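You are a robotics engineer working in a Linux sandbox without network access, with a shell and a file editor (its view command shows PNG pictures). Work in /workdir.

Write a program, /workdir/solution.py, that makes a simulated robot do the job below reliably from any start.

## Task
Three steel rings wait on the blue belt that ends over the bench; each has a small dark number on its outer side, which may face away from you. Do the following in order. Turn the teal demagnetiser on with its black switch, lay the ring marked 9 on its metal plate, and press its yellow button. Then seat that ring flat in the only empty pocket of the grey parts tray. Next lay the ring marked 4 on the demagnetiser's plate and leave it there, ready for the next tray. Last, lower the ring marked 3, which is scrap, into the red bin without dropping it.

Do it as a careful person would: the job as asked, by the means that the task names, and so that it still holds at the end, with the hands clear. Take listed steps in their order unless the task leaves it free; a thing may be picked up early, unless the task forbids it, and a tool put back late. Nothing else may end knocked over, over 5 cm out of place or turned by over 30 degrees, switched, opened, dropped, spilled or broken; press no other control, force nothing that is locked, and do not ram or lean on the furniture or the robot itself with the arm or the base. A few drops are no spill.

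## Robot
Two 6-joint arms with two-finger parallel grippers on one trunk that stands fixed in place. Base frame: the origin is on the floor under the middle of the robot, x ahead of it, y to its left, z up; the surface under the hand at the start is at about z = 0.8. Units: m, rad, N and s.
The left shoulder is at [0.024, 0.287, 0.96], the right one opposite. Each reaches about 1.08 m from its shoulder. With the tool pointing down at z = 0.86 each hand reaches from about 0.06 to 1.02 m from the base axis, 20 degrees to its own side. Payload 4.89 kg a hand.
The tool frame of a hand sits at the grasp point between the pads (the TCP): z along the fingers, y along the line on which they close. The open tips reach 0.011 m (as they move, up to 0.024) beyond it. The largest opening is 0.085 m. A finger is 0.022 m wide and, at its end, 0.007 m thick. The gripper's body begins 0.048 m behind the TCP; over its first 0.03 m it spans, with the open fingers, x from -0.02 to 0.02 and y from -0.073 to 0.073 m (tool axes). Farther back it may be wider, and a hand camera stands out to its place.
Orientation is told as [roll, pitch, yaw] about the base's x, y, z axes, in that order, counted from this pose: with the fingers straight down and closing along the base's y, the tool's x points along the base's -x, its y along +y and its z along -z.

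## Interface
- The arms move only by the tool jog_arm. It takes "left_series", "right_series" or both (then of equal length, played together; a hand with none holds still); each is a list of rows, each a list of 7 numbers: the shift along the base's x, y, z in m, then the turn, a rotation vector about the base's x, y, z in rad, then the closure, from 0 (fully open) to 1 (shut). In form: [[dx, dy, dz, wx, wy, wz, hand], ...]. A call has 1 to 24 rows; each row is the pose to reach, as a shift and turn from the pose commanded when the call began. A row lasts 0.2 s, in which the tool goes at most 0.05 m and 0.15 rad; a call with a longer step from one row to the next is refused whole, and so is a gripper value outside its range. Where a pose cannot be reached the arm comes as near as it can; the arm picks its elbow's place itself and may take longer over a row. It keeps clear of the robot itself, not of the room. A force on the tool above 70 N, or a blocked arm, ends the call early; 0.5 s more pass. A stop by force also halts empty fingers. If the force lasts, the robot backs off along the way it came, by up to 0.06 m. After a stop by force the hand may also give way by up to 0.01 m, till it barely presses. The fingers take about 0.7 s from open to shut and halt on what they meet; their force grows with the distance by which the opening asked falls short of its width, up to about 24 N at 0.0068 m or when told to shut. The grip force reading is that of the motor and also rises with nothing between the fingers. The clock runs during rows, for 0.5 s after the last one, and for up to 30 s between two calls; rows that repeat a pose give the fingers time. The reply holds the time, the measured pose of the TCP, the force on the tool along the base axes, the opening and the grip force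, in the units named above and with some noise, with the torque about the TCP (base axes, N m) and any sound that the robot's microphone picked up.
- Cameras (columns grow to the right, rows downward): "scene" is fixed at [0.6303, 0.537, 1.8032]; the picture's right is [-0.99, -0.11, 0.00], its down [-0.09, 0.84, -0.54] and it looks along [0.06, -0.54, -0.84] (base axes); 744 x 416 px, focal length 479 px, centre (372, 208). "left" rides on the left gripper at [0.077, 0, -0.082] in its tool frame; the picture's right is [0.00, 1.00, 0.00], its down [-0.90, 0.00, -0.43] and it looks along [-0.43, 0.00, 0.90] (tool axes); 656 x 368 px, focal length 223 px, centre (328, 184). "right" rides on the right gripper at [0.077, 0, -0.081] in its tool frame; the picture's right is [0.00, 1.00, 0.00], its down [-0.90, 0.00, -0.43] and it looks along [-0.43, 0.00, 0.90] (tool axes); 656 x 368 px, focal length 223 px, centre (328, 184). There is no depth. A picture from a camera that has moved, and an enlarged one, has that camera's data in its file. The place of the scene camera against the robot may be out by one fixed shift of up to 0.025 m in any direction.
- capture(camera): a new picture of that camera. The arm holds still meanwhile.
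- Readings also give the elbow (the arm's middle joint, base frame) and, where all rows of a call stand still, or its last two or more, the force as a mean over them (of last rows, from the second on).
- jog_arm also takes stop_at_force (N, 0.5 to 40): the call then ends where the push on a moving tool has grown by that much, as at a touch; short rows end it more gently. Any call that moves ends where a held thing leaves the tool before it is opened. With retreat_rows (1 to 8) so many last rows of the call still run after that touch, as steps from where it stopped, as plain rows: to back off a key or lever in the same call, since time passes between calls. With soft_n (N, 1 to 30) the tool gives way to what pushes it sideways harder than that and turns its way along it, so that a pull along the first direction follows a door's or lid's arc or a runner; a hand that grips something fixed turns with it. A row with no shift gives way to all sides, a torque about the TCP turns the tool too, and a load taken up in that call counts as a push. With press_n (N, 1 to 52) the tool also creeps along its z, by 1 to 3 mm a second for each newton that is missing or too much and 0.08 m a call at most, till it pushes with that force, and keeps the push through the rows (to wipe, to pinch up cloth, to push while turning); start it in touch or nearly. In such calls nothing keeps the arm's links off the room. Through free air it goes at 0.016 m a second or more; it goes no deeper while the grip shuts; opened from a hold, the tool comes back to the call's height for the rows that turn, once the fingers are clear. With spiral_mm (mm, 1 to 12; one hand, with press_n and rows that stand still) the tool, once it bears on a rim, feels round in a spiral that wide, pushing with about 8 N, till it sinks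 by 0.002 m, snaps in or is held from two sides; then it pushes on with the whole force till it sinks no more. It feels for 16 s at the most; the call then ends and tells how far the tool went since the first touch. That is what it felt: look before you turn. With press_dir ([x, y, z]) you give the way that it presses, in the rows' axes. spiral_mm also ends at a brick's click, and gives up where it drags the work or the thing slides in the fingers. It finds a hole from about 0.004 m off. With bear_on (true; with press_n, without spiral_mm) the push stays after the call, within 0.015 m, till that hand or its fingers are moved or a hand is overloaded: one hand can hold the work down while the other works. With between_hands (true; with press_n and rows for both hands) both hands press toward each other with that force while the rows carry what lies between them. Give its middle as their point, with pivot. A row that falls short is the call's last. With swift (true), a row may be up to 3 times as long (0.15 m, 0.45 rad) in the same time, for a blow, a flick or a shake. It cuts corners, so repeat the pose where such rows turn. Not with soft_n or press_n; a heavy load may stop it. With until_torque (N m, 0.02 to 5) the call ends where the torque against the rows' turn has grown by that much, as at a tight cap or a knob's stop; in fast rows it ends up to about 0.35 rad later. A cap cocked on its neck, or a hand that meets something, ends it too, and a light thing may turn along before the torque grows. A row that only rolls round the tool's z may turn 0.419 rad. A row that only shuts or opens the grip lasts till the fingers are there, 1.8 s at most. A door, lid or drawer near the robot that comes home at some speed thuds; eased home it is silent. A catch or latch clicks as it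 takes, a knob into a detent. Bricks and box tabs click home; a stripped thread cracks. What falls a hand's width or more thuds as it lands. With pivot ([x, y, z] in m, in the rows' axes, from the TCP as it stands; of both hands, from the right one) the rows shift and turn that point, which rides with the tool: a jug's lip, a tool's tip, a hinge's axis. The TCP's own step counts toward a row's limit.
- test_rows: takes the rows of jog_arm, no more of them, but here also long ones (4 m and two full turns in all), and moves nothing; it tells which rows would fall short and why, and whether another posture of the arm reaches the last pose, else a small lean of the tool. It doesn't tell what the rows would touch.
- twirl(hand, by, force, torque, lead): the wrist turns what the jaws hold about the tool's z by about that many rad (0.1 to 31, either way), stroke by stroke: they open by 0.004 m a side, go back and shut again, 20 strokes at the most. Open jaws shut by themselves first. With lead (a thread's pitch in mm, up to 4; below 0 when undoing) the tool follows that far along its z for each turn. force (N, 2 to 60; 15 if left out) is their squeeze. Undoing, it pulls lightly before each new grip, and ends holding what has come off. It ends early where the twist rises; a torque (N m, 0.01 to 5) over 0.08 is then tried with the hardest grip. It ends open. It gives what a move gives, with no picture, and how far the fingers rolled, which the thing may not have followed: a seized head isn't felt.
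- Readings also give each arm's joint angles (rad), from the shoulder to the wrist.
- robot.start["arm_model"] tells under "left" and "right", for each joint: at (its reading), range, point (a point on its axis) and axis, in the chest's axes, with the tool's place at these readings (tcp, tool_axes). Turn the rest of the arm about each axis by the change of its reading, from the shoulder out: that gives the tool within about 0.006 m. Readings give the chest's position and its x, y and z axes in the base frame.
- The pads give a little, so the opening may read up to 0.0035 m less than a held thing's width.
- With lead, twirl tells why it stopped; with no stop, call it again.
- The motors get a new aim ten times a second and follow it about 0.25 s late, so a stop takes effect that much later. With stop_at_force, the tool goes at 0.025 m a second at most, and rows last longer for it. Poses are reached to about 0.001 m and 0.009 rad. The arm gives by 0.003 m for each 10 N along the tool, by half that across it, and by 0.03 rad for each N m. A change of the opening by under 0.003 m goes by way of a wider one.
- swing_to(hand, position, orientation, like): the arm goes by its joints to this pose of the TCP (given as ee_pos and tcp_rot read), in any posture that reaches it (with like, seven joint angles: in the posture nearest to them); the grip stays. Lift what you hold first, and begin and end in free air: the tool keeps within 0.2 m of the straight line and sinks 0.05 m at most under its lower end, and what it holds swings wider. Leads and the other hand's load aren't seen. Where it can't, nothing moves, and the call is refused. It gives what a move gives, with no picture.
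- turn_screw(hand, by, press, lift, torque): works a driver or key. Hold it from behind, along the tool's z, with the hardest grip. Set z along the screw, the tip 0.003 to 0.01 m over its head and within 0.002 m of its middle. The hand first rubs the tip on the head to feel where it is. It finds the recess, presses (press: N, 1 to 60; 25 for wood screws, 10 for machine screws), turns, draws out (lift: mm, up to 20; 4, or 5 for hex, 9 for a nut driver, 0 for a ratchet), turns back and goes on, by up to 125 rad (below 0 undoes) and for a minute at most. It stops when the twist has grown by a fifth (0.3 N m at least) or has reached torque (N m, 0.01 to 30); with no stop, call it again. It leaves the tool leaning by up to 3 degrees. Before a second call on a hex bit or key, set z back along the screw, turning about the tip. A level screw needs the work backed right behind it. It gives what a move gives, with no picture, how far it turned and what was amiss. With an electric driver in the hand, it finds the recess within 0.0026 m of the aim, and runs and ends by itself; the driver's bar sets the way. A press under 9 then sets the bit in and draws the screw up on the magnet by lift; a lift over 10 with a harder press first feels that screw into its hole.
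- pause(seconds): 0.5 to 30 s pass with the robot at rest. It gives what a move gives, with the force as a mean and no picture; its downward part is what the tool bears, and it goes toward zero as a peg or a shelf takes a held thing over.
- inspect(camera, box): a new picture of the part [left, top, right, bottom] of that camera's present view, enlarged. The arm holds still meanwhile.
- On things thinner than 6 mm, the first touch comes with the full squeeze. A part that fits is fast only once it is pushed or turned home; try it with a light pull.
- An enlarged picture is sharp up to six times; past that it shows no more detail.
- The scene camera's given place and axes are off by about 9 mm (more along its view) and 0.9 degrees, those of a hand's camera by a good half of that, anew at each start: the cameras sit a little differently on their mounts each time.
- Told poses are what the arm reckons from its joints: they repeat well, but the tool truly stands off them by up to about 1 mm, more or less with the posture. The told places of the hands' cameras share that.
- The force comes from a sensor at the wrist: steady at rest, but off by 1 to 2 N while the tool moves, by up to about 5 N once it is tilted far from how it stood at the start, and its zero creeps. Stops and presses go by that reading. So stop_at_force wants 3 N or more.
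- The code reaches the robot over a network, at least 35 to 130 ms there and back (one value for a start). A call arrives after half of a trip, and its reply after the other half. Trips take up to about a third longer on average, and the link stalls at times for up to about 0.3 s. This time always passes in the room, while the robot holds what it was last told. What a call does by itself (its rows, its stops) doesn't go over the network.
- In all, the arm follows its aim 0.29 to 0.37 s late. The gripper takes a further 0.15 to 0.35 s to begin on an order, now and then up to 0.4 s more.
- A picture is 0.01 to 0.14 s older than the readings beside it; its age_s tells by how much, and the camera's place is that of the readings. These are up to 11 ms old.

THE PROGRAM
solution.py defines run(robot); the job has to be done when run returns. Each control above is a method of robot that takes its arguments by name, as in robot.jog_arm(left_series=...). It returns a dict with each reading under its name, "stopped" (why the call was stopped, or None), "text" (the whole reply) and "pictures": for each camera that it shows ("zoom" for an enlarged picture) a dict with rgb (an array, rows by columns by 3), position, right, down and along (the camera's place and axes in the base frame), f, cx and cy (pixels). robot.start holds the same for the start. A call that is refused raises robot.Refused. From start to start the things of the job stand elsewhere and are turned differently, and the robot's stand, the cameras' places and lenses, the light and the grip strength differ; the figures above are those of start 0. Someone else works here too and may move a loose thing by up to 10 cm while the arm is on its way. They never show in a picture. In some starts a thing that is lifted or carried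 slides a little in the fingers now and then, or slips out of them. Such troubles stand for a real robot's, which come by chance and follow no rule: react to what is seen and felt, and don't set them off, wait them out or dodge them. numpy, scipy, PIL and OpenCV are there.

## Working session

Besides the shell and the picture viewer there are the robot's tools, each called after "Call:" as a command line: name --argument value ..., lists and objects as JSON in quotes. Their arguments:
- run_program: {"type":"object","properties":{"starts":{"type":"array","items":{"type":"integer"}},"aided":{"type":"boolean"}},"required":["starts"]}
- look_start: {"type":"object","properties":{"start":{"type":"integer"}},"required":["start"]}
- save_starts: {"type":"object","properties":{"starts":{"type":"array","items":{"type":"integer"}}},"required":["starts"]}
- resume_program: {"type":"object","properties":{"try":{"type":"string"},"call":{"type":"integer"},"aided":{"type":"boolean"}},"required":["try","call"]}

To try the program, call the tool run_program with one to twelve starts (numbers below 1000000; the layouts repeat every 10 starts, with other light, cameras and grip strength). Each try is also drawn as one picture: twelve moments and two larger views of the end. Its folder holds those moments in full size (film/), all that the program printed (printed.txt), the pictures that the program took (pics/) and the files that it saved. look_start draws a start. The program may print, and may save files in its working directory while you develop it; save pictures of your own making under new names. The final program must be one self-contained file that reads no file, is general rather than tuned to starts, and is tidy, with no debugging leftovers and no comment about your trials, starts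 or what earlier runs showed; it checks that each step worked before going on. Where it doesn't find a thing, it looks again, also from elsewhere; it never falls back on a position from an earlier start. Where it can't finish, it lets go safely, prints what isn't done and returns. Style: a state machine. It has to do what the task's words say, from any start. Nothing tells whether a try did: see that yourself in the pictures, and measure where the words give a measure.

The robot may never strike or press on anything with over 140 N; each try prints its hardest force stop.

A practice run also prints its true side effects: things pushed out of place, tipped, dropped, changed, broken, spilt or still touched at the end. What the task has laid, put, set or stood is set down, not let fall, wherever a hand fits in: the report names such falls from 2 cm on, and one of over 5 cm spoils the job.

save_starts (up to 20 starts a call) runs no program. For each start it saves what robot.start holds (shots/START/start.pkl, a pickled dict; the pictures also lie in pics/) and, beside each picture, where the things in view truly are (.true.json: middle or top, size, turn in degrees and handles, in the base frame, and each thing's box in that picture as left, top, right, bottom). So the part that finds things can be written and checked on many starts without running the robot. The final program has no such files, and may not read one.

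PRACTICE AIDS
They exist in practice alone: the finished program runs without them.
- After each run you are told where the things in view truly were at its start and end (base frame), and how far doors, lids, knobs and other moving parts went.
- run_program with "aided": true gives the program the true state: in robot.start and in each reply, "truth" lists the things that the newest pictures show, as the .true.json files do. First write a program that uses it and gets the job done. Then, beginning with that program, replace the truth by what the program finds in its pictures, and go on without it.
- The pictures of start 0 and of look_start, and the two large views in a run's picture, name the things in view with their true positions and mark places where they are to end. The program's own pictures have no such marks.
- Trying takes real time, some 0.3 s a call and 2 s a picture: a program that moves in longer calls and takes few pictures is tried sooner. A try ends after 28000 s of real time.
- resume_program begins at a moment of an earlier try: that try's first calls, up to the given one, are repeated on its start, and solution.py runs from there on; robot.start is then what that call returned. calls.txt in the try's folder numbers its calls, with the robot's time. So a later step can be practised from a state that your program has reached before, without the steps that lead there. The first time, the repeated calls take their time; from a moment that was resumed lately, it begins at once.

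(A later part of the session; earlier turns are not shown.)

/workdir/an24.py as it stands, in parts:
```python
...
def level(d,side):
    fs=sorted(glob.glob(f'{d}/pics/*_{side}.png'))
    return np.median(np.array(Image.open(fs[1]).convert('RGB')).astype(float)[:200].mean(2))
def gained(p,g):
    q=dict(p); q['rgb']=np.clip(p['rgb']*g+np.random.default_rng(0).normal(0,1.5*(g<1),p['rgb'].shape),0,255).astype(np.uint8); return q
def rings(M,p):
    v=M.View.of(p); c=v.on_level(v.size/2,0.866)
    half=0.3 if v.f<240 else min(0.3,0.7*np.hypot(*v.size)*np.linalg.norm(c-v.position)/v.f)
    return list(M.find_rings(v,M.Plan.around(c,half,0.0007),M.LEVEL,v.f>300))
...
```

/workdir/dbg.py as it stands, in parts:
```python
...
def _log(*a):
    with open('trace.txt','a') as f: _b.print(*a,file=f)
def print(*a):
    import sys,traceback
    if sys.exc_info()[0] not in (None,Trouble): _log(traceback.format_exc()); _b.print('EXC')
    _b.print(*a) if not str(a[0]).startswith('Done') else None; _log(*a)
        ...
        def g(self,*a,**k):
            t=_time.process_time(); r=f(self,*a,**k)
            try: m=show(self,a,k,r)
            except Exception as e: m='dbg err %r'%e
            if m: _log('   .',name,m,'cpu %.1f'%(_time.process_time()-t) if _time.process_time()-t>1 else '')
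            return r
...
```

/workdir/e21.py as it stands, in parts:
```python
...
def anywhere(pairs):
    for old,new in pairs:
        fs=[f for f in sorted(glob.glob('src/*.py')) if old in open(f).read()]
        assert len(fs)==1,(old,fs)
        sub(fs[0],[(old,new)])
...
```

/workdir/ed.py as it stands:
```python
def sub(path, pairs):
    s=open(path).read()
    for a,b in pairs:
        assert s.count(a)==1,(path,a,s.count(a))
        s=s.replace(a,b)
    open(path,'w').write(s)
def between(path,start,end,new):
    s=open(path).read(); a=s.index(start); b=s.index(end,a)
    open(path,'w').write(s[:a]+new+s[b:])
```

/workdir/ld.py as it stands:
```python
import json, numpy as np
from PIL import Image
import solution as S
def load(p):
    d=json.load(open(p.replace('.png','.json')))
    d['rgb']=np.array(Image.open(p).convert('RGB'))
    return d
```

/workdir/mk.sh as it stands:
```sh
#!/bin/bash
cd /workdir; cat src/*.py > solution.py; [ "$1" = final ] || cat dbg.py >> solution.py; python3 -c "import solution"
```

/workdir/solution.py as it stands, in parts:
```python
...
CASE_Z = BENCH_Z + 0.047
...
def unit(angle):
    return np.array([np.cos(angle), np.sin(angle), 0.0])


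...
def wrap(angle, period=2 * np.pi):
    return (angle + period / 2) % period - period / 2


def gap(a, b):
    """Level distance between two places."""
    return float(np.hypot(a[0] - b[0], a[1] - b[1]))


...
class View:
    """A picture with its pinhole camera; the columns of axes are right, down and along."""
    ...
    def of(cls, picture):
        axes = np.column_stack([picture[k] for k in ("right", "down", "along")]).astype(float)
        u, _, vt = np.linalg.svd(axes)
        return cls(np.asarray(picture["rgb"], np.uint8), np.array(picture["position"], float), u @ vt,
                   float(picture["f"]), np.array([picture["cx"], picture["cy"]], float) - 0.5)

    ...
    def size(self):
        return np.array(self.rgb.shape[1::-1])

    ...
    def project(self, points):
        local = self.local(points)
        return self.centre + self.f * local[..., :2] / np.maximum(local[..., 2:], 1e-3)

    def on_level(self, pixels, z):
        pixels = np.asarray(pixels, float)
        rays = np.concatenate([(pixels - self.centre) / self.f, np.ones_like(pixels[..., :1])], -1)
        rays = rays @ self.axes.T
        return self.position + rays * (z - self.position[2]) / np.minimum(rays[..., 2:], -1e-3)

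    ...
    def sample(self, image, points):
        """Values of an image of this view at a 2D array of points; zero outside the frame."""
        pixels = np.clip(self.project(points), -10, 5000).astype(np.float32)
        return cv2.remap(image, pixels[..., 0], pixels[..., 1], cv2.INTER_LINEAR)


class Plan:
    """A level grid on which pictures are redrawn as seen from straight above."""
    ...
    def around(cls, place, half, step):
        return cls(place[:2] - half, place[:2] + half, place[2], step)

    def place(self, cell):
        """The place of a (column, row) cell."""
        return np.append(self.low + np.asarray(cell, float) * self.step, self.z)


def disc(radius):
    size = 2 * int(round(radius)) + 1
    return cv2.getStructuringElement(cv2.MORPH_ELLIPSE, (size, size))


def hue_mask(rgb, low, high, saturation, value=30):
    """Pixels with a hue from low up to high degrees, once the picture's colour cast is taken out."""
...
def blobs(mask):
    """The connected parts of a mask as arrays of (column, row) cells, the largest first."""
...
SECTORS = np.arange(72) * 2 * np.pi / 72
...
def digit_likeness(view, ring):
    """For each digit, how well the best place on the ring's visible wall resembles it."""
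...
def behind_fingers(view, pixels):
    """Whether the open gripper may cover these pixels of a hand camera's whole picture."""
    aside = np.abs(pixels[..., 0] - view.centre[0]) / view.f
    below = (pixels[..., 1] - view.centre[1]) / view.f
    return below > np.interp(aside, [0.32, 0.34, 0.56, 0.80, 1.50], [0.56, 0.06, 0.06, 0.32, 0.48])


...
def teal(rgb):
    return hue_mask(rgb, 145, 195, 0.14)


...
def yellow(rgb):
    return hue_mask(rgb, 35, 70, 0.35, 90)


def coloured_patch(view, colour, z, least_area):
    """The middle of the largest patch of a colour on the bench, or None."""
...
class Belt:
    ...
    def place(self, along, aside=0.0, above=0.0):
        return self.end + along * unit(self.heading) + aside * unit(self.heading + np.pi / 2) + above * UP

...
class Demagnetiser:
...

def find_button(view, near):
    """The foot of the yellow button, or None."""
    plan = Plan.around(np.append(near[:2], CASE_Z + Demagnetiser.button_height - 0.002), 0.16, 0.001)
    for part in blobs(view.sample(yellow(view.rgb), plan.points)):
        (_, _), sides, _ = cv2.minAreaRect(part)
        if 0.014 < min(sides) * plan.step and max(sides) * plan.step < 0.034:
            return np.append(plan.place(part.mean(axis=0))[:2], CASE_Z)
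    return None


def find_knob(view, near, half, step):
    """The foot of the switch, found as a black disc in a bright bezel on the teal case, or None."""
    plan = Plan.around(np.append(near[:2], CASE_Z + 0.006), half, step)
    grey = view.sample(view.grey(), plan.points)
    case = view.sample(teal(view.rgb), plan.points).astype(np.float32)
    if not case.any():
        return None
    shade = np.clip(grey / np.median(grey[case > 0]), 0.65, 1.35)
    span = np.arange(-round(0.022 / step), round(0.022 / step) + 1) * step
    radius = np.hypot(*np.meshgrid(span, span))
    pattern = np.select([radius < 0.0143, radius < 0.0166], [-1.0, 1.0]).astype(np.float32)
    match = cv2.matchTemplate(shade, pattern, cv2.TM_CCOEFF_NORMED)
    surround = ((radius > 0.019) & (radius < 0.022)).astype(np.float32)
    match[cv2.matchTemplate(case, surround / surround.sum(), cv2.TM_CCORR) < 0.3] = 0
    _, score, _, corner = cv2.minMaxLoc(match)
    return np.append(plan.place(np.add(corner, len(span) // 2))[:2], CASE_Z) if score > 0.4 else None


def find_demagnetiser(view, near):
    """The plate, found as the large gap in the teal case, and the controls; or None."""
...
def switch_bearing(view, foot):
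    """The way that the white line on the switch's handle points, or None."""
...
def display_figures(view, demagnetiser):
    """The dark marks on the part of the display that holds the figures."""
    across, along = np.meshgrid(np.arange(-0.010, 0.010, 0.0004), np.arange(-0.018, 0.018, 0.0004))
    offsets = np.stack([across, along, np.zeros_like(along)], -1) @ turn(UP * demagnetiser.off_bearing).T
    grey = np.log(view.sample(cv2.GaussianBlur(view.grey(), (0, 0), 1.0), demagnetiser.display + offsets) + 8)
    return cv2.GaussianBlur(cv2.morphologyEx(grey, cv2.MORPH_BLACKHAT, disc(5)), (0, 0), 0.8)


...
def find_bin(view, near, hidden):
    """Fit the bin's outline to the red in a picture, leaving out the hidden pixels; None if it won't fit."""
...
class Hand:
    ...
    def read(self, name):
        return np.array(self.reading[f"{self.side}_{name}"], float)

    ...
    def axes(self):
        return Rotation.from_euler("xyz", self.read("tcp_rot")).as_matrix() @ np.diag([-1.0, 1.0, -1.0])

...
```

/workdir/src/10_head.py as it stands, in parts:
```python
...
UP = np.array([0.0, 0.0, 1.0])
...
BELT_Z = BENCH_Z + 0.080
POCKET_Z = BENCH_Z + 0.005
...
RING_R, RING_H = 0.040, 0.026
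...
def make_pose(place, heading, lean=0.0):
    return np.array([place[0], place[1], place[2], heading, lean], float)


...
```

```bash
cd /workdir && cat > e22.py <<'E'
exec(open('e21.py').read().split("anywhere([")[0])
anywhere([
('''    """The share of the top face's outer edge that shows as an edge, where no glare washes it out."""
''','''    """The share of the top face's outer edge that shows as an edge in the picture."""
'''),
("""    edges = np.count_nonzero(np.ptp(values, axis=1) > 0.12 * (values.max(axis=1) + 30))
    glare = np.count_nonzero(values.min(axis=1) > 221)
    return edges / max(len(values) - glare, 24) if len(values) >= 36 else 0.0
""","""    if len(values) < 36:
        return 0.0
    return float(np.mean(np.ptp(values, axis=1) > 0.12 * (values.max(axis=1) + 30)))
"""),
("def settle_ring(view, grey, rough, which, pixels):","def settle_ring(view, grey, rough, which, pixels, least_outline):"),
("if miss > allowed or outline < 0.55 or","if miss > allowed or outline < least_outline or"),
("as_supposed and outline > 0.7 and","as_supposed and outline >= PLAIN_OUTLINE and"),
("def find_rings(view, plan, likely=LEVEL, any_tip=False):","def find_rings(view, plan, likely=LEVEL, any_tip=False, least_outline=PLAIN_OUTLINE):"),
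("settle_ring(view, grey, rough, which, pixels)\n","settle_ring(view, grey, rough, which, pixels, least_outline)\n"),
("LEVEL = np.eye(3)\n","""# Glare can wash out much of a ring's edge, so a faint outline will do where a ring is expected.
PLAIN_OUTLINE, FAINT_OUTLINE = 0.7, 0.35
LEVEL = np.eye(3)
"""),
("""            for ring in find_rings(view, Plan.around(expected.top, half + 0.01, 0.0007), expected.axes, True):
""","""            plan = Plan.around(expected.top, half + 0.01, 0.0007)
            for ring in find_rings(view, plan, expected.axes, True, FAINT_OUTLINE):
"""),
])
E
python3 e22.py && ./mk.sh final && awk 'length>116' solution.py | wc -l
cat > an25.py <<'E'
# close looks: a ring in the middle of an enlarged picture, under other exposures
import glob,sys,numpy as np,collections
import solution as S, old021 as O
from ld import load
from an24 import level,gained
from multiprocessing import Pool
def work(job):
    f,lv=job; p=load(f); v=S.View.of(p)
    if v.f<400: return f,[]
    c=v.on_level(v.size/2,0.866); half=min(0.3,0.7*np.hypot(*v.size)*np.linalg.norm(c-v.position)/v.f)
    cands=[r for z in (0.866,) for r in S.find_rings(v,S.Plan.around(c,half,0.0007),S.LEVEL,True)]
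    cands+=list(S.find_rings(v,S.Plan.around(v.position+0.115*v.axes[:,2]*0+ (v.on_level(v.size/2,v.position[2]-0.09)-v.position),0.08,0.0007),S.LEVEL,True,0.35)) if not cands else []
    cands=[r for r in cands if np.linalg.norm(v.project(r.top)-v.size/2)<90]
    if not cands: return f,[]
    ref=cands[0]; out=[]
    for t in (None,100,255,290,330):
        q=p if t is None else gained(p,t/lv)
        for name,M,extra in (('old',O,()),('new',S,(S.FAINT_OUTLINE,))):
            got=[g for g in M.find_rings(M.View.of(q),M.Plan.around(ref.top,0.065,0.0007),ref.axes,True,*extra) if np.linalg.norm(g.top-ref.top)<0.042]
            out.append((str(t),name,np.linalg.norm(got[0].top-ref.top) if got else None,ref.top))
    return f,out
if __name__=='__main__':
    jobs=[]
    for d in sys.argv[1:]:
        d='runs/'+d; lv=(level(d,'left'),level(d,'right'))
        for f in sorted(glob.glob(d+'/pics/*_zoom.png')):
            p=load(f); jobs.append((f,lv[int(p['position'][1]<-0.05)] if '364454' not in f else 255))
    T=collections.defaultdict(list)
    for f,out in Pool(2).map(work,jobs,2):
        for t,name,e,top in out:
            T[t,name].append(e)
            if name=='new' and t!='330' and (e is None or e>0.002): print(t,f[5:],top.round(3),e)
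    for k in sorted(T):
        e=[x for x in T[k] if x is not None]; print(k,len(T[k]),'lost',len(T[k])-len(e),'err mm',np.round(1000*np.percentile(e,[50,95,100]),2))
E
time OMP_NUM_THREADS=1 python3 an25.py 021_start364454 020_start3100 020_start6433 020_start28655 2>&1 | tail -40
```

```text
0
('100', 'new') 104 lost 0 err mm [0.01 0.02 0.05]
('100', 'old') 104 lost 0 err mm [0.01 0.02 0.05]
('255', 'new') 104 lost 0 err mm [0.   0.07 0.15]
('255', 'old') 104 lost 0 err mm [0.   0.07 0.15]
('290', 'new') 104 lost 0 err mm [0.   0.11 0.24]
('290', 'old') 104 lost 1 err mm [0.   0.11 0.24]
('330', 'new') 104 lost 0 err mm [0.01 0.19 0.33]
('330', 'old') 104 lost 3 err mm [0.01 0.19 0.33]
('None', 'new') 104 lost 0 err mm [0.   0.02 0.03]
('None', 'old') 104 lost 0 err mm [0.   0.02 0.03]
real	0m45.113s
user	1m10.927s
sys	0m1.198s
```

```bash
cd /workdir && sed -i 's/if v.f<400: return/if v.f<260: return/' an25.py && OMP_NUM_THREADS=1 python3 an25.py 021_start364454 020_start3100 020_start6433 020_start28655 2>&1 | tail -14
cat > an26.py <<'E'
import glob,sys,numpy as np,collections,cv2
import solution as S
from ld import load
from an24 import level,gained
from multiprocessing import Pool
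TS=(100,230,255,290)
def work(d):
    lv=(level(d,'left'),level(d,'right')); out=[]
    fs=sorted(glob.glob(d+'/pics/*.png')); case=None; binn=None; disp=[]
    def each(name,p,l,fn,cmp):
        ref=fn(S.View.of(p))
        if ref is None: return None
        for t in TS:
            try: g=fn(S.View.of(gained(p,t/l)))
            except Exception as e: g=None
            out.append((name,t,None if g is None else cmp(ref,g),f))
        return ref
    for f in fs:
        p=load(f); v=S.View.of(p)
        if f.endswith('_left.png') and case is None and '/000_' not in f:
            near=S.coloured_patch(v,S.teal,S.CASE_Z,0.008)
            if near is not None and S.gap(near,v.position)<0.12:
                case=each('case',p,lv[0],lambda w:S.find_demagnetiser(w,near),lambda a,b:max(S.gap(a.plate,b.plate),S.gap(a.switch,b.switch),S.gap(a.button,b.button)))
        elif 'zoom' in f and case is not None and v.position[1]>0:
            mid=v.on_level(v.size/2,0.86)
            if S.gap(mid,case.switch)<0.02:
                def sw(w):
                    foot=S.find_knob(w,case.switch,0.04,0.00025)
                    b=None if foot is None else S.switch_bearing(w,foot)
                    return None if b is None else (foot,b)
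                each('switch',p,lv[0],sw,lambda a,b:S.gap(a[0],b[0])+0.01*abs(S.wrap(a[1]-b[1])))
            elif S.gap(mid,case.button)<0.02:
                each('button',p,lv[0],lambda w:S.find_button(w,case.button),S.gap)
            elif S.gap(mid,case.display)<0.025: disp.append(p)
        elif f.endswith('_right.png') and '/000_' not in f:
            if v.position[0]>0.6: each('belt',p,lv[1],S.find_belt,lambda a,b:S.gap(a.end,b.end))
            near=S.coloured_patch(v,S.red,0.87,0.012)
            if near is not None and S.gap(near,v.position)<0.15 and binn is None:
                c,r=np.meshgrid(np.arange(v.size[0]),np.arange(v.size[1])); hid=S.behind_fingers(v,np.stack([c,r],-1))
                binn=each('bin',p,lv[1],lambda w:S.find_bin(w,near,hid),lambda a,b:S.gap(a.foot,b.foot))
        elif 'zoom' in f and v.position[1]<-0.05 and v.position[2]<1.08:
            c=v.on_level(v.size/2,0.9)
            def dig(w):
                r=next((r for r in S.find_rings(w,S.Plan.around(c+[0,0,0.006],0.07,0.0007),S.LEVEL,False,0.35) if S.gap(r.top,c)<0.04),None)
                if r is None: return None
                sc=S.digit_likeness(w,r); (s2,_),(s,k)=sorted((b,a) for a,b in sc.items())[-2:]
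                return k if s>S.SURE_DIGIT and s>s2+0.12 else None
            each('digit',p,lv[1],dig,lambda a,b:float(a!=b))
        elif 'scene' in f and '/000_' in f:
            l=np.median(p['rgb'].mean(2))*1.25
            each('scene teal',p,l,lambda w:S.coloured_patch(w,S.teal,S.CASE_Z,0.008),S.gap)
            each('scene red',p,l,lambda w:S.coloured_patch(w,S.red,0.87,0.012),S.gap)
    if len(disp)>=2:
        for t in TS:
            a,b=[S.display_figures(S.View.of(gained(p,t/lv[0])),case) for p in disp[:2]]
            out.append(('display',t,float(cv2.matchTemplate(a,b[4:-4,4:-4],cv2.TM_CCOEFF_NORMED).max())/1000,d))
    return out
if __name__=='__main__':
    ds=[d for d in sorted(glob.glob('runs/02[01]_start*')) if '542232' not in d and '364454' not in d]
    T=collections.defaultdict(list)
    for out in Pool(2).map(work,ds,1):
        for name,t,e,f in out: T[name,t].append((e,f))
    import pickle; pickle.dump(dict(T),open('stress.pkl','wb'))
    for k in sorted(T):
        e=[x for x,_ in T[k] if x is not None]; print(k,len(T[k]),'lost',len(T[k])-len(e),'err mm',np.round(1000*np.percentile(e,[50,90,100]),2) if e else '')
E
time OMP_NUM_THREADS=1 python3 an26.py 2>&1 | tail -45
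```

```text
('100', 'new') 165 lost 0 err mm [0.01 0.16 0.52]
('100', 'old') 165 lost 5 err mm [0.01 0.16 0.52]
('255', 'new') 165 lost 0 err mm [0.   0.17 0.51]
('255', 'old') 165 lost 4 err mm [0.   0.17 0.51]
('290', 'new') 165 lost 0 err mm [0.   0.22 0.51]
('290', 'old') 165 lost 6 err mm [0.   0.23 0.51]
('330', 'new') 165 lost 0 err mm [0.01 0.25 0.62]
('330', 'old') 165 lost 9 err mm [0.01 0.24 0.62]
('None', 'new') 165 lost 0 err mm [0.   0.17 0.51]
('None', 'old') 165 lost 4 err mm [0.   0.18 0.51]
('belt', 100) 45 lost 0 err mm [0.   1.27 3.42]
('belt', 230) 45 lost 0 err mm [0. 0. 3.]
('belt', 255) 45 lost 0 err mm [0.   0.03 3.  ]
('belt', 290) 45 lost 0 err mm [0.   0.49 3.2 ]
('bin', 100) 20 lost 0 err mm [0.23 0.97 1.39]
('bin', 230) 20 lost 0 err mm [0.23 0.62 1.04]
('bin', 255) 20 lost 0 err mm [0.54 1.07 1.38]
('bin', 290) 20 lost 0 err mm [0.95 2.16 3.25]
('button', 100) 18 lost 0 err mm [0.16 0.73 1.53]
('button', 230) 18 lost 0 err mm [0.07 0.36 0.68]
('button', 255) 18 lost 0 err mm [0.18 2.4  2.82]
('button', 290) 18 lost 0 err mm [1.55 4.94 7.2 ]
('case', 100) 18 lost 0 err mm [0.21 0.68 1.4 ]
('case', 230) 18 lost 11 err mm [0.8  0.86 0.93]
('case', 255) 18 lost 13 err mm [1.2  2.07 2.53]
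('case', 290) 18 lost 16 err mm [0.94 0.96 0.96]
('digit', 100) 47 lost 0 err mm [0. 0. 0.]
('digit', 230) 47 lost 0 err mm [0. 0. 0.]
('digit', 255) 47 lost 0 err mm [0. 0. 0.]
('digit', 290) 47 lost 0 err mm [0. 0. 0.]
('display', 100) 17 lost 0 err mm [0.35 0.44 0.58]
('display', 230) 17 lost 0 err mm [0.36 0.46 0.58]
('display', 255) 17 lost 0 err mm [0.37 0.47 0.59]
('display', 290) 17 lost 0 err mm [0.38 0.48 0.58]
('scene red', 100) 20 lost 0 err mm [0.94 2.01 2.61]
('scene red', 230) 20 lost 0 err mm [0.55 1.56 2.  ]
('scene red', 255) 20 lost 0 err mm [0.75 1.64 4.  ]
('scene red', 290) 20 lost 0 err mm [1.52 2.35 4.  ]
('scene teal', 100) 20 lost 0 err mm [0. 2. 2.]
('scene teal', 230) 20 lost 0 err mm [ 0.   10.   93.88]
('scene teal', 255) 20 lost 0 err mm [  0.     2.8  102.02]
('scene teal', 290) 20 lost 0 err mm [  2.   244.23 258.8 ]
('switch', 100) 36 lost 0 err mm [0. 0. 0.]
('switch', 230) 36 lost 0 err mm [0.01 0.04 0.56]
('switch', 255) 36 lost 0 err mm [0.01 0.4  0.56]
('switch', 290) 36 lost 0 err mm [0.02 0.48 0.55]
real	0m34.933s
user	1m5.565s
sys	0m1.598s
```

```bash
cd /workdir && cat > an27.py <<'E'
import pickle,numpy as np,cv2
import solution as S
from ld import load
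from an24 import level,gained
T=pickle.load(open('stress.pkl','rb')); tiles=[]
bad=[f for e,f in T['case',255] if e is None][:3]
for f in bad:
    p=load(f); d=f.split('/pics')[0]; near=S.coloured_patch(S.View.of(p),S.teal,S.CASE_Z,0.008)
    v=S.View.of(gained(p,255/level(d,'left')))
    b=S.find_button(v,near); print(f,'button',b,'knob',None if b is None else S.find_knob(v,b,0.09,0.001))
    plan=S.Plan.around(np.append(near[:2],S.PLATE_Z),0.22,0.0014)
    im=v.sample(v.rgb,plan.points); m=v.sample(S.teal(v.rgb),plan.points)
    tiles.append(np.vstack([im,np.dstack([m*255]*3)]))
f=max(T['scene teal',255],key=lambda t:t[0])[1]; p=load(f); q=gained(p,255/(1.25*np.median(p['rgb'].mean(2))))
h=tiles[0].shape[0]//2; w=int(h*744/416)
tiles.append(np.vstack([cv2.resize(q['rgb'],(w,h)),cv2.resize(np.dstack([S.teal(q['rgb'])*255]*3),(w,h))]))
cv2.imwrite('v/m1.png',np.hstack(tiles)[...,::-1])
E
python3 an27.py
```

```text
runs/020_start140877/pics/030_left.png button None knob None
runs/020_start17544/pics/029_left.png button None knob None
runs/020_start251988/pics/026_left.png button None knob None
```

View /workdir/v/m1.png

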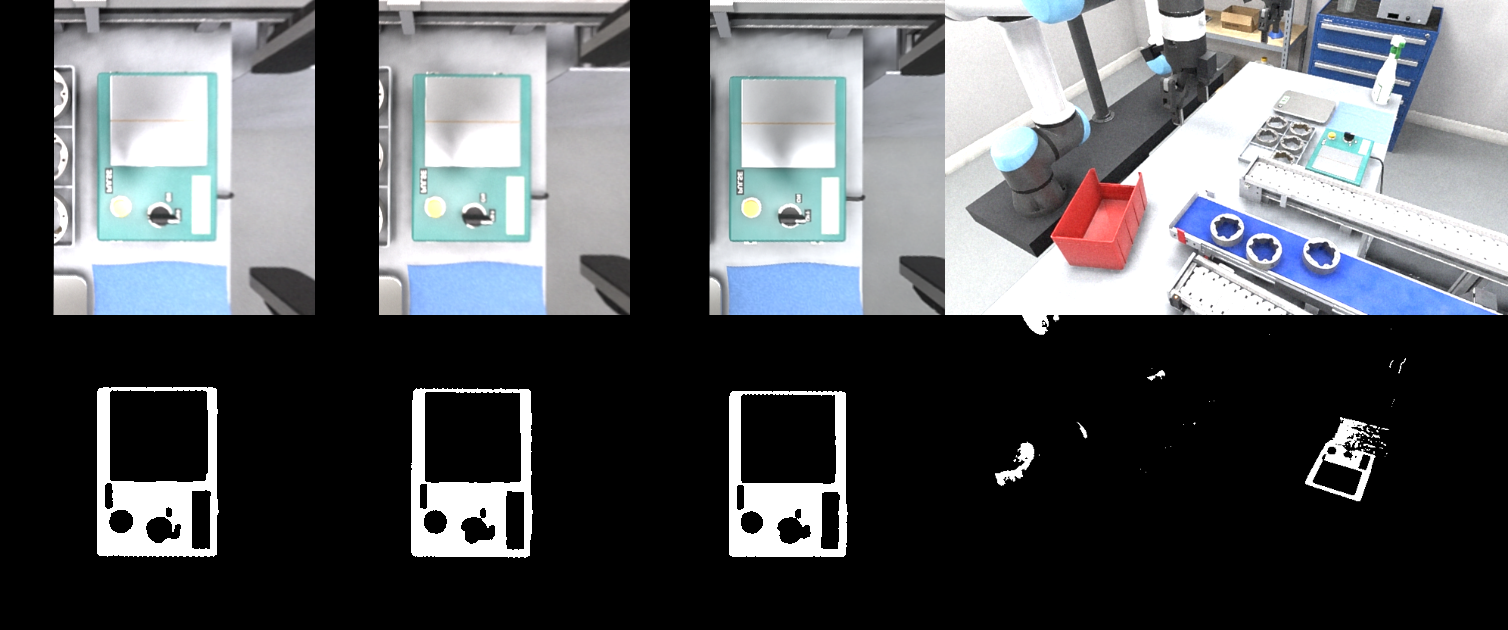

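```bash
cd /workdir && cat > e23.py <<'E'
exec(open('e21.py').read().split("anywhere([")[0])
anywhere([
("""    return hue_mask(rgb, 145, 195, 0.14)
""",'''    """Overexposed blue passes for teal, so pixels with their blue at its limit don't count."""
    return hue_mask(rgb, 145, 195, 0.14) & (cv2.blur(rgb[..., 2], (3, 3)) < 245)
'''),
("hue_mask(rgb, 35, 70, 0.35, 90)","hue_mask(rgb, 35, 70, 0.13, 90)"),
('''    """The foot of the yellow button, or None."""
''','''    """The foot of the button, found as a yellow spot of its size on the teal case, or None."""
'''),
("""    for part in blobs(view.sample(yellow(view.rgb), plan.points)):
        (_, _), sides, _ = cv2.minAreaRect(part)
        if 0.014 < min(sides) * plan.step and max(sides) * plan.step < 0.034:
            return np.append(plan.place(part.mean(axis=0))[:2], CASE_Z)
""","""    case, circle = teal(view.rgb), 0.021 * np.array([[unit(angle) for angle in SECTORS]])
    for part in blobs(view.sample(yellow(view.rgb), plan.points)):
        (_, _), sides, _ = cv2.minAreaRect(part)
        foot = np.append(plan.place(part.mean(axis=0))[:2], CASE_Z)
        fits = 0.014 < min(sides) * plan.step and max(sides) * plan.step < 0.036
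        if fits and view.sample(case, foot + circle).mean() > 0.4:
            return foot
"""),
])
E
python3 e23.py && ./mk.sh final && awk 'length>116' solution.py | wc -l; OMP_NUM_THREADS=1 python3 an26.py 2>&1 | grep -E "case|button|switch|scene teal"
cat > an28.py <<'E'
# old against new on the unchanged pictures of all recent runs
import glob,numpy as np
import solution as S, old021 as O
from ld import load
from multiprocessing import Pool
def work(d):
    out=[]; case=None
    for f in sorted(glob.glob(d+'/pics/*.png')):
        p=load(f); v,w=S.View.of(p),O.View.of(p)
        if 'scene' in f:
            a,b=O.coloured_patch(w,O.teal,S.CASE_Z,0.008),S.coloured_patch(v,S.teal,S.CASE_Z,0.008)
            if a is not None: out.append(('scene',f,9 if b is None else S.gap(a,b)))
        elif f.endswith('_left.png'):
            near=O.coloured_patch(w,O.teal,S.CASE_Z,0.008)
            a=None if near is None else O.find_demagnetiser(w,near)
            if a is not None:
                b=S.find_demagnetiser(v,near); case=case or a
                out.append(('case',f,9 if b is None else max(S.gap(a.plate,b.plate),S.gap(a.switch,b.switch),S.gap(a.button,b.button))))
        elif 'zoom' in f and case is not None and S.gap(v.on_level(v.size/2,0.86),case.button)<0.02:
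            a,b=O.find_button(w,case.button),S.find_button(v,case.button)
            if a is not None: out.append(('button',f,9 if b is None else S.gap(a,b)))
    return out
ds=[d for d in sorted(glob.glob('runs/0*_start*')) if d[5:8] in ('010','014','020','021') and '542232' not in d]
R=[r for o in Pool(2).map(work,ds,1) for r in o]
for k in ('scene','case','button'):
    e=np.array([r[2] for r in R if r[0]==k]); print(k,len(e),np.round(1000*np.percentile(e,[50,90,100]),1))
for r in R:
    if r[2]>(0.02 if r[0]=='scene' else 0.003): print(r)
E
OMP_NUM_THREADS=1 python3 an28.py | head -20
```

```text
0
('button', 100) 18 lost 0 err mm [0.13 0.53 2.16]
('button', 230) 18 lost 0 err mm [0.22 0.32 0.35]
('button', 255) 18 lost 0 err mm [0.35 0.53 0.58]
('button', 290) 18 lost 0 err mm [0.58 0.68 0.73]
('case', 100) 18 lost 0 err mm [0.13 0.61 0.93]
('case', 230) 18 lost 5 err mm [0.75 2.21 2.27]
('case', 255) 18 lost 11 err mm [0.94 1.2  1.44]
('case', 290) 18 lost 14 err mm [3.11 7.15 8.28]
('scene teal', 100) 20 lost 0 err mm [0. 2. 2.]
('scene teal', 230) 20 lost 0 err mm [0. 2. 4.]
('scene teal', 255) 20 lost 0 err mm [ 0.    2.08 22.42]
('scene teal', 290) 20 lost 13 err mm [ 2.   8.9 18. ]
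('switch', 100) 36 lost 0 err mm [0. 0. 0.]
('switch', 230) 36 lost 0 err mm [0.01 0.05 0.38]
('switch', 255) 36 lost 0 err mm [0.01 0.04 0.39]
('switch', 290) 36 lost 3 err mm [0.02 0.37 3.04]
scene 134 [0. 0. 0.]
case 304 [9.0e-01 1.7e+00 9.0e+03]
button 45 [0.7 0.8 0.8]
('case', 'runs/021_start631121/pics/003_left.png', 9)
```

```bash
cd /workdir && cat > an29.py <<'E'
import pickle,numpy as np,cv2,glob
import solution as S, old021 as O
from ld import load
from an24 import level,gained
T=pickle.load(open('stress.pkl','rb'))
for t in (230,255):
  for e,f in T['case',t]:
    if e is not None: continue
    p=load(f); d=f.split('/pics')[0]; near=S.coloured_patch(S.View.of(p),S.teal,S.CASE_Z,0.008)
    v=S.View.of(gained(p,t/level(d,'left')))
    b=S.find_button(v,near); ref=S.find_demagnetiser(S.View.of(p),near)
    px=v.project(ref.button+0.012*S.UP).round().astype(int)
    print(t,f[9:-18],'button',b is not None,'knob',S.find_knob(v,ref.button,0.09,0.001) is not None,v.rgb[px[1],px[0]],p['rgb'][px[1],px[0]])
# the hue of the case in all cameras
H=[]
for f in sorted(glob.glob('runs/0[012]*_start*/pics/000_scene.png')+glob.glob('runs/0[012]*_start*/pics/02[3-9]_left.png')):
    v=O.View.of(load(f)); m=O.teal(v.rgb); near=O.coloured_patch(v,O.teal,S.CASE_Z,0.008)
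    if near is None: continue
    plan=O.Plan.around(near,0.1,0.002); n=v.sample(m,plan.points).sum()
    H.append([v.sample(O.hue_mask(v.rgb,145,hi,0.14),plan.points).sum()/n for hi in (175,178,181,184,187)])
print(len(H),np.percentile(H,[0,2,10,50],axis=0).round(2))
E
OMP_NUM_THREADS=1 python3 an29.py
```

```text
230 start39766 button False knob True [255 255 228] [246 228 157]
230 start4211 button False knob True [255 255 225] [255 240 161]
230 start473206 button False knob True [255 255 191] [254 216 125]
230 start453343 button False knob True [255 255 241] [255 232 150]
230 start720010 button False knob True [255 255 235] [244 229 154]
255 start140877 button False knob True [255 255 237] [252 225 143]
255 start3100 button False knob True [255 255 231] [255 232 148]
255 start39766 button False knob True [255 255 252] [246 228 157]
255 start4211 button False knob True [255 255 250] [255 240 161]
255 start473206 button False knob True [255 255 212] [254 216 125]
255 start5322 button False knob True [255 255 243] [236 223 153]
255 start984703 button False knob True [255 255 222] [240 219 139]
255 start453343 button False knob True [255 255 255] [255 232 150]
255 start631121 button False knob True [255 255 233] [255 254 179]
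255 start720010 button False knob True [255 255 255] [244 229 154]
255 start897787 button False knob True [255 255 252] [254 247 173]
208 [[0.02 0.4  0.88 0.94 0.97]
 [0.06 0.66 0.94 0.98 0.99]
 [0.19 0.87 0.97 0.99 1.  ]
 [0.7  0.99 1.   1.   1.  ]]
```

```bash
cd /workdir && cat > e24.py <<'E'
exec(open('e21.py').read().split("anywhere([")[0])
anywhere([
('''    """Overexposed blue passes for teal, so pixels with their blue at its limit don't count."""
    return hue_mask(rgb, 145, 195, 0.14) & (cv2.blur(rgb[..., 2], (3, 3)) < 245)
''',"""    return hue_mask(rgb, 145, 185, 0.14)
"""),
("""    return hue_mask(rgb, 35, 70, 0.13, 90)
""",'''    """Glare turns yellow white, so that counts too."""
    return hue_mask(rgb, 35, 70, 0.2, 90) | (rgb[..., :2].min(axis=2) > 240)
'''),
("found as a yellow spot of its size","found as a yellow disc of its size"),
("""        (_, _), sides, _ = cv2.minAreaRect(part)
        foot = np.append(plan.place(part.mean(axis=0))[:2], CASE_Z)
        fits = 0.014 < min(sides) * plan.step and max(sides) * plan.step < 0.036
        if fits and view.sample(case, foot + circle).mean() > 0.4:
            return foot
""","""        middle, radius = cv2.minEnclosingCircle(part)
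        foot = np.append(plan.place(middle)[:2], CASE_Z)
        is_disc = 0.008 < radius * plan.step < 0.019 and len(part) > 0.55 * np.pi * radius ** 2
        if is_disc and view.sample(case, foot + circle).mean() > 0.4:
            return foot
"""),
])
E
python3 e24.py && ./mk.sh final && awk 'length>116' solution.py | wc -l; OMP_NUM_THREADS=1 python3 an26.py 2>&1 | grep -E "case|button|switch|scene teal";  OMP_NUM_THREADS=1 python3 an28.py | head -20
```

```text
0
('button', 100) 18 lost 0 err mm [0.6  1.03 2.46]
('button', 230) 18 lost 0 err mm [0.41 0.78 1.12]
('button', 255) 18 lost 0 err mm [0.52 0.78 1.12]
('button', 290) 18 lost 0 err mm [0.66 0.87 1.12]
('case', 100) 18 lost 0 err mm [1.58 2.2  2.38]
('case', 230) 18 lost 0 err mm [0.72 1.41 2.13]
('case', 255) 18 lost 0 err mm [0.89 1.49 2.49]
('case', 290) 18 lost 3 err mm [0.89 1.85 2.58]
('scene teal', 100) 20 lost 0 err mm [0. 2. 2.]
('scene teal', 230) 20 lost 0 err mm [ 0.  2. 32.]
('scene teal', 255) 20 lost 0 err mm [0.  2.2 8. ]
('scene teal', 290) 20 lost 1 err mm [  2.    61.92 245.18]
('switch', 100) 36 lost 0 err mm [0. 0. 0.]
('switch', 230) 36 lost 0 err mm [0.01 0.44 0.51]
('switch', 255) 36 lost 0 err mm [0.02 0.49 0.56]
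('switch', 290) 36 lost 0 err mm [0.02 0.43 0.66]
scene 134 [0.  2.  3.8]
case 304 [1.4e+00 2.2e+00 9.0e+03]
button 45 [1.4 1.6 1.8]
('case', 'runs/010_start22/pics/029_left.png', 0.11194394117332863)
('case', 'runs/014_start31/pics/026_left.png', 0.004109756695893052)
('case', 'runs/014_start35172/pics/026_left.png', 0.003158389184872837)
('case', 'runs/021_start631121/pics/003_left.png', 9)
('case', 'runs/021_start819909/pics/000_left.png', 0.00335076296547176)
('case', 'runs/021_start897787/pics/000_left.png', 0.003528570425288422)
('case', 'runs/021_start897787/pics/029_left.png', 0.10989010732965362)
```

```bash
cd /workdir && cat > an30.py <<'E'
import numpy as np,cv2
import solution as S, old021 as O
from ld import load
tiles=[]
for f in ['runs/010_start22/pics/029_left.png','runs/021_start897787/pics/029_left.png','runs/021_start631121/pics/003_left.png']:
    p=load(f); v=S.View.of(p); near=O.coloured_patch(O.View.of(p),O.teal,S.CASE_Z,0.008)
    a,b=O.find_demagnetiser(O.View.of(p),near),S.find_demagnetiser(v,near)
    print([x.round(3) for x in vars(a).values()],b and [x.round(3) for x in vars(b).values()])
    plan=S.Plan.around(np.append(near[:2],0.859),0.16,0.001)
    m=np.dstack([v.sample(S.yellow(v.rgb),plan.points)*255,v.sample(S.teal(v.rgb),plan.points)*150,v.sample(O.teal(v.rgb),plan.points)*200])
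    tiles+= [v.sample(v.rgb,plan.points)[:320,:320][:, 40:280],m[:320,:320][:, 40:280]]
cv2.imwrite('v/m1.png',np.hstack(tiles)[...,::-1])
E
python3 an30.py
```

```text
[array([0.761, 0.141, 0.85 ]), array([0.709, 0.262, 0.847]), array([0.762, 0.275, 0.847])] [array([0.761, 0.141, 0.85 ]), array([0.818, 0.286, 0.847]), array([0.763, 0.274, 0.847])]
[array([0.82 , 0.094, 0.85 ]), array([0.769, 0.211, 0.847]), array([0.821, 0.223, 0.847])] [array([0.82 , 0.094, 0.85 ]), array([0.876, 0.236, 0.847]), array([0.822, 0.224, 0.847])]
[array([0.828, 0.099, 0.85 ]), array([0.772, 0.221, 0.847]), array([0.827, 0.233, 0.847])] None
```

View /workdir/v/m1.png

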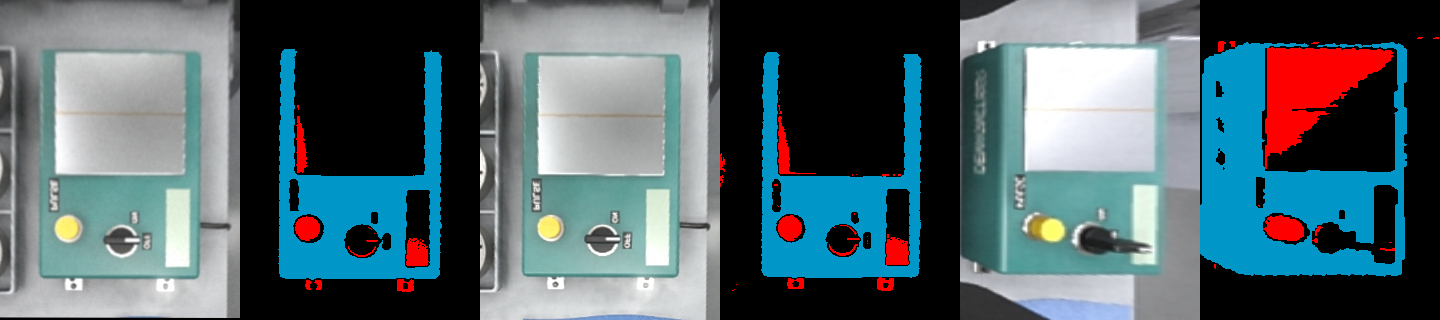

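```bash
cd /workdir && cat > e25.py <<'E'
exec(open('e21.py').read().split("anywhere([")[0])
anywhere([
("view.sample(case, foot + circle).mean() > 0.4:","view.sample(case, foot + circle).mean() > 0.82:"),
])
E
python3 e25.py && ./mk.sh final; OMP_NUM_THREADS=1 python3 an26.py 2>&1 | grep -E "case|button";  OMP_NUM_THREADS=1 python3 an28.py > an28.out; head -3 an28.out; grep -c ", 9)" an28.out; grep -v ", 9)" an28.out | tail -n +4 | cut -c1-75; grep ", 9)" an28.out | sed 's/.*pics\///' | sort | uniq -c | tr '\n' ' '
cat > an31.py <<'E'
import glob,numpy as np,cv2
import solution as S, old021 as O
from ld import load
from an24 import level,gained
circle = 0.021*np.array([[S.unit(a) for a in S.SECTORS]])
good,bad=[],[]
for d in sorted(glob.glob('runs/0[12]*_start*')):
    if d[5:8] not in ('010','014','020','021') or '542232' in d: continue
    for f in sorted(glob.glob(d+'/pics/0[23]?_left.png')):
        p=load(f); near=O.coloured_patch(O.View.of(p),O.teal,S.CASE_Z,0.008)
        if near is None or S.gap(near,p['position'])>0.12: continue
        ref=O.find_demagnetiser(O.View.of(p),near)
        if ref is None: continue
        for g in (1,1.05,1.1,1.15,1.2,1.3,1.4,1.5):
            v=S.View.of(gained(p,g)); plan=S.Plan.around(np.append(near[:2],0.859),0.16,0.001); case=S.teal(v.rgb); hit=0
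            for part in S.blobs(v.sample(S.yellow(v.rgb),plan.points)):
                m,r=cv2.minEnclosingCircle(part); foot=np.append(plan.place(m)[:2],S.CASE_Z)
                if 0.008<r*.001<0.019 and len(part)>0.55*np.pi*r*r:
                    s=v.sample(case,foot+circle).mean()
                    if S.gap(foot,ref.button)<0.008: hit=s
                    else: bad.append(s)
            good.append(hit)
print(len(good),np.percentile(good,[0,1,5,50]).round(2),len(bad),np.percentile(bad,[50,95,100]).round(2))
E
OMP_NUM_THREADS=1 python3 an31.py
```

```text
('button', 100) 17 lost 0 err mm [0.6  1.09 2.46]
('button', 230) 17 lost 0 err mm [0.47 0.78 1.12]
('button', 255) 17 lost 0 err mm [0.57 0.78 1.12]
('button', 290) 17 lost 0 err mm [0.67 0.9  1.12]
('case', 100) 17 lost 0 err mm [1.58 2.21 2.38]
('case', 230) 17 lost 0 err mm [0.83 1.43 2.13]
('case', 255) 17 lost 1 err mm [0.89 1.55 2.49]
('case', 290) 17 lost 9 err mm [0.81 1.82 2.58]
scene 134 [0.  2.  3.8]
case 304 [2.1e+00 9.0e+03 9.0e+03]
button 45 [1.4 1.6 1.8]
135
('case', 'runs/014_start31/pics/026_left.png', 0.004109756695893052)
('case', 'runs/014_start35172/pics/026_left.png', 0.003158389184872837)
     44 000_left.png', 9)      28 003_left.png', 9)       5 007_left.png', 9)      35 022_left.png', 9)       1 023_left.png', 9)       2 025_left.png', 9)       2 026_left.png', 9)       2 027_left.png', 9)       1 029_left.png', 9)       2 032_left.png', 9)       1 110_left.png', 9)       1 112_left.png', 9)       2 113_left.png', 9)       1 132_left.png', 9)       1 140_left.png', 9)       1 142_left.png', 9)       1 149_left.png', 9)       1 150_left.png', 9)       1 222_left.png', 9)       1 228_left.png', 9)       1 231_left.png', 9)       1 236_left.png', 9) 336 [0.78 0.78 0.85 0.97] 51 [0.4  0.8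  0.81]
```

```bash
cd /workdir && python3 - <<'E'
import glob,re
f=[f for f in glob.glob('src/*.py') if 'def find_button' in open(f).read()][0]
s=open(f).read()
a=s.index('def find_button'); b=s.index('def find_knob')
s=s[:a]+'''def find_button(view, near):
    """The foot of the button, found as a solid yellow spot in a small gap of the teal case, or None."""
    plan = Plan.around(np.append(near[:2], CASE_Z + Demagnetiser.button_height - 0.002), 0.16, 0.001)
    solid = cv2.morphologyEx(view.sample(yellow(view.rgb), plan.points), cv2.MORPH_OPEN, disc(5))
    for part in blobs(1 - view.sample(teal(view.rgb), plan.points)):
        spot = part[solid[tuple(part.astype(int).T[::-1])] > 0]
        if len(spot) * plan.step ** 2 > 1.8e-4 and cv2.minEnclosingCircle(part)[1] * plan.step < 0.032:
            return np.append(plan.place(spot.mean(axis=0))[:2], CASE_Z)
    return None


'''+s[b:]
open(f,'w').write(s)
E
./mk.sh final; awk 'length>116' solution.py | wc -l; OMP_NUM_THREADS=1 python3 an26.py 2>&1 | grep -E "case|button";  OMP_NUM_THREADS=1 python3 an28.py > an28.out; head -3 an28.out; grep -c ", 9)" an28.out; grep -v ", 9)" an28.out | tail -n +4 | cut -c1-75 | head; grep ", 9)" an28.out | sed 's/.*pics\///' | sort | uniq -c | tr '\n' ' '
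```

```text
0
('button', 100) 18 lost 0 err mm [1.03 1.39 2.  ]
('button', 230) 18 lost 0 err mm [0.74 1.17 1.33]
('button', 255) 18 lost 0 err mm [0.98 1.28 1.33]
('button', 290) 18 lost 0 err mm [1.11 1.48 1.58]
('case', 100) 18 lost 0 err mm [0.69 1.2  1.98]
('case', 230) 18 lost 0 err mm [1.25 2.17 2.3 ]
('case', 255) 18 lost 0 err mm [1.4  2.24 2.58]
('case', 290) 18 lost 4 err mm [1.56 2.49 2.68]
scene 134 [0.  2.  3.8]
case 304 [0.8 1.3 2.8]
button 45 [0.4 1.  1.2]
0
```

```bash
cd /workdir && cat > e26.py <<'E'
exec(open('e21.py').read().split("anywhere([")[0])
anywhere([
("""            self.calibrate(self.left, min(self.tray.rings, key=lambda ring: gap(ring.top, middle)))
""","""            self.calibrate(self.left, min(self.tray.rings, key=lambda ring: gap(ring.top, middle)), POCKET_Z)
"""),
("self.calibrate(self.right, self.rings[0].seen)","self.calibrate(self.right, self.rings[0].seen, BELT_Z)"),
("def calibrate(self, hand, ring):","def calibrate(self, hand, ring, foot_z):"),
("""        azimuth = hand.chain.azimuth(ring.top)
""","""        top = np.append(ring.top[:2], max(ring.top[2], foot_z + RING_H))
        azimuth = hand.chain.azimuth(top)
"""),
("make_pose(ring.top + height * UP, azimuth","make_pose(top + height * UP, azimuth"),
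])
E
python3 e26.py && cat >> dbg.py <<'E'
_fm=fit_mount
def fit_mount(t):
    r=_fm(t); _log('   . fit_mount views',len(t[0]),'misfit %.2f'%r[1]); return r
E
tail -12 dbg.py | cut -c1-150; ./mk.sh; cat fault_keys.py | head -20 | cut -c1-200; cat fault2.py | head -20
```

```text
    wrapm(Job,'read_switch',lambda s,a,k,r:'%s %.0f'%(s.demagnetiser.switch.round(4),np.degrees(r)))
    wrapm(Job,'read_from_here',lambda s,a,k,r:'%s %s'%(P(s.right.pose),[([int(100*v) for v in x.likeness.values()],int(x.searched.sum())) for x in s.r
    wrapm(Job,'plan',lambda s,a,k,r:'%s %s pick %.0f lean %.0f drop %.0f'%(a[1].name,r.hand.side,np.degrees(r.pick_heading),np.degrees(r.lean),np.degr
    wrapm(Job,'holding_pose',lambda s,a,k,r:P(r))
    wrapm(Job,'best_reading_pose',lambda s,a,k,r:None if r is not None else 'None')
    wrapm(Job,'search',lambda s,a,k,r:S(a[0].seen))
    wrapm(Job,'recheck_bin',lambda s,a,k,r:'moved' if r else None)
    wrapm(Job,'recheck_pocket',lambda s,a,k,r:'moved' if r else None)
_trace()
_fm=fit_mount
def fit_mount(t):
    r=_fm(t); _log('   . fit_mount views',len(t[0]),'misfit %.2f'%r[1]); return r

_KEYS={(0.63, 0.537, 1.803, 478.9): 0, (0.909, 0.385, 1.668, 379.9): 1, (0.806, 0.588, 1.724, 482.3): 2, (0.918, 0.34, 1.692, 382.0): 3, (1.007, 0.56, 1.597, 471.2): 4, (0.99, 0.338, 1.731, 408.3): 5,

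_PUSH={2:1.166,12:1.135,0:1.113,10:1.152,14:1.145}
def _faults2():
    st={'to':None}
    init=Job.__init__
    def __init__(self,robot):
        init(self,robot)
        p=robot.start['pictures']['scene']
        key=tuple(round(float(x),3) for x in p['position'])+(round(float(p['f']),1),)
        st['to']=_PUSH.get(_KEYS.get(key)); _log('push to',st['to'])
    Job.__init__=__init__
    pu=Job.pick_up
    def pick_up(self,ring,transfer):
        if st['to']:
            h=self.right; hd=h.chain.azimuth(ring.seen.top)+rad(15)
            p=make_pose(ring.seen.top-0.062*unit(0)+0.025*UP,hd,rad(51)); p[:3]-=tool_axes(p)@SHUT_TIP_IN_TOOL
            h.travel(p); h.set_opening(0.0); h.line(raised(h.pose,h.pose[2]-0.046),0.003,stop_at_force=5)
            h.line(h.pose+[st['to']-ring.seen.top[0]+0.009,0,0,0,0],0.005,stop_at_force=25); st['to']=None
            h.line(h.pose-[0.01,0,0,0,0],0.01); self.clear(h); _log('PUSHED')
        return pu(self,ring,transfer)
```

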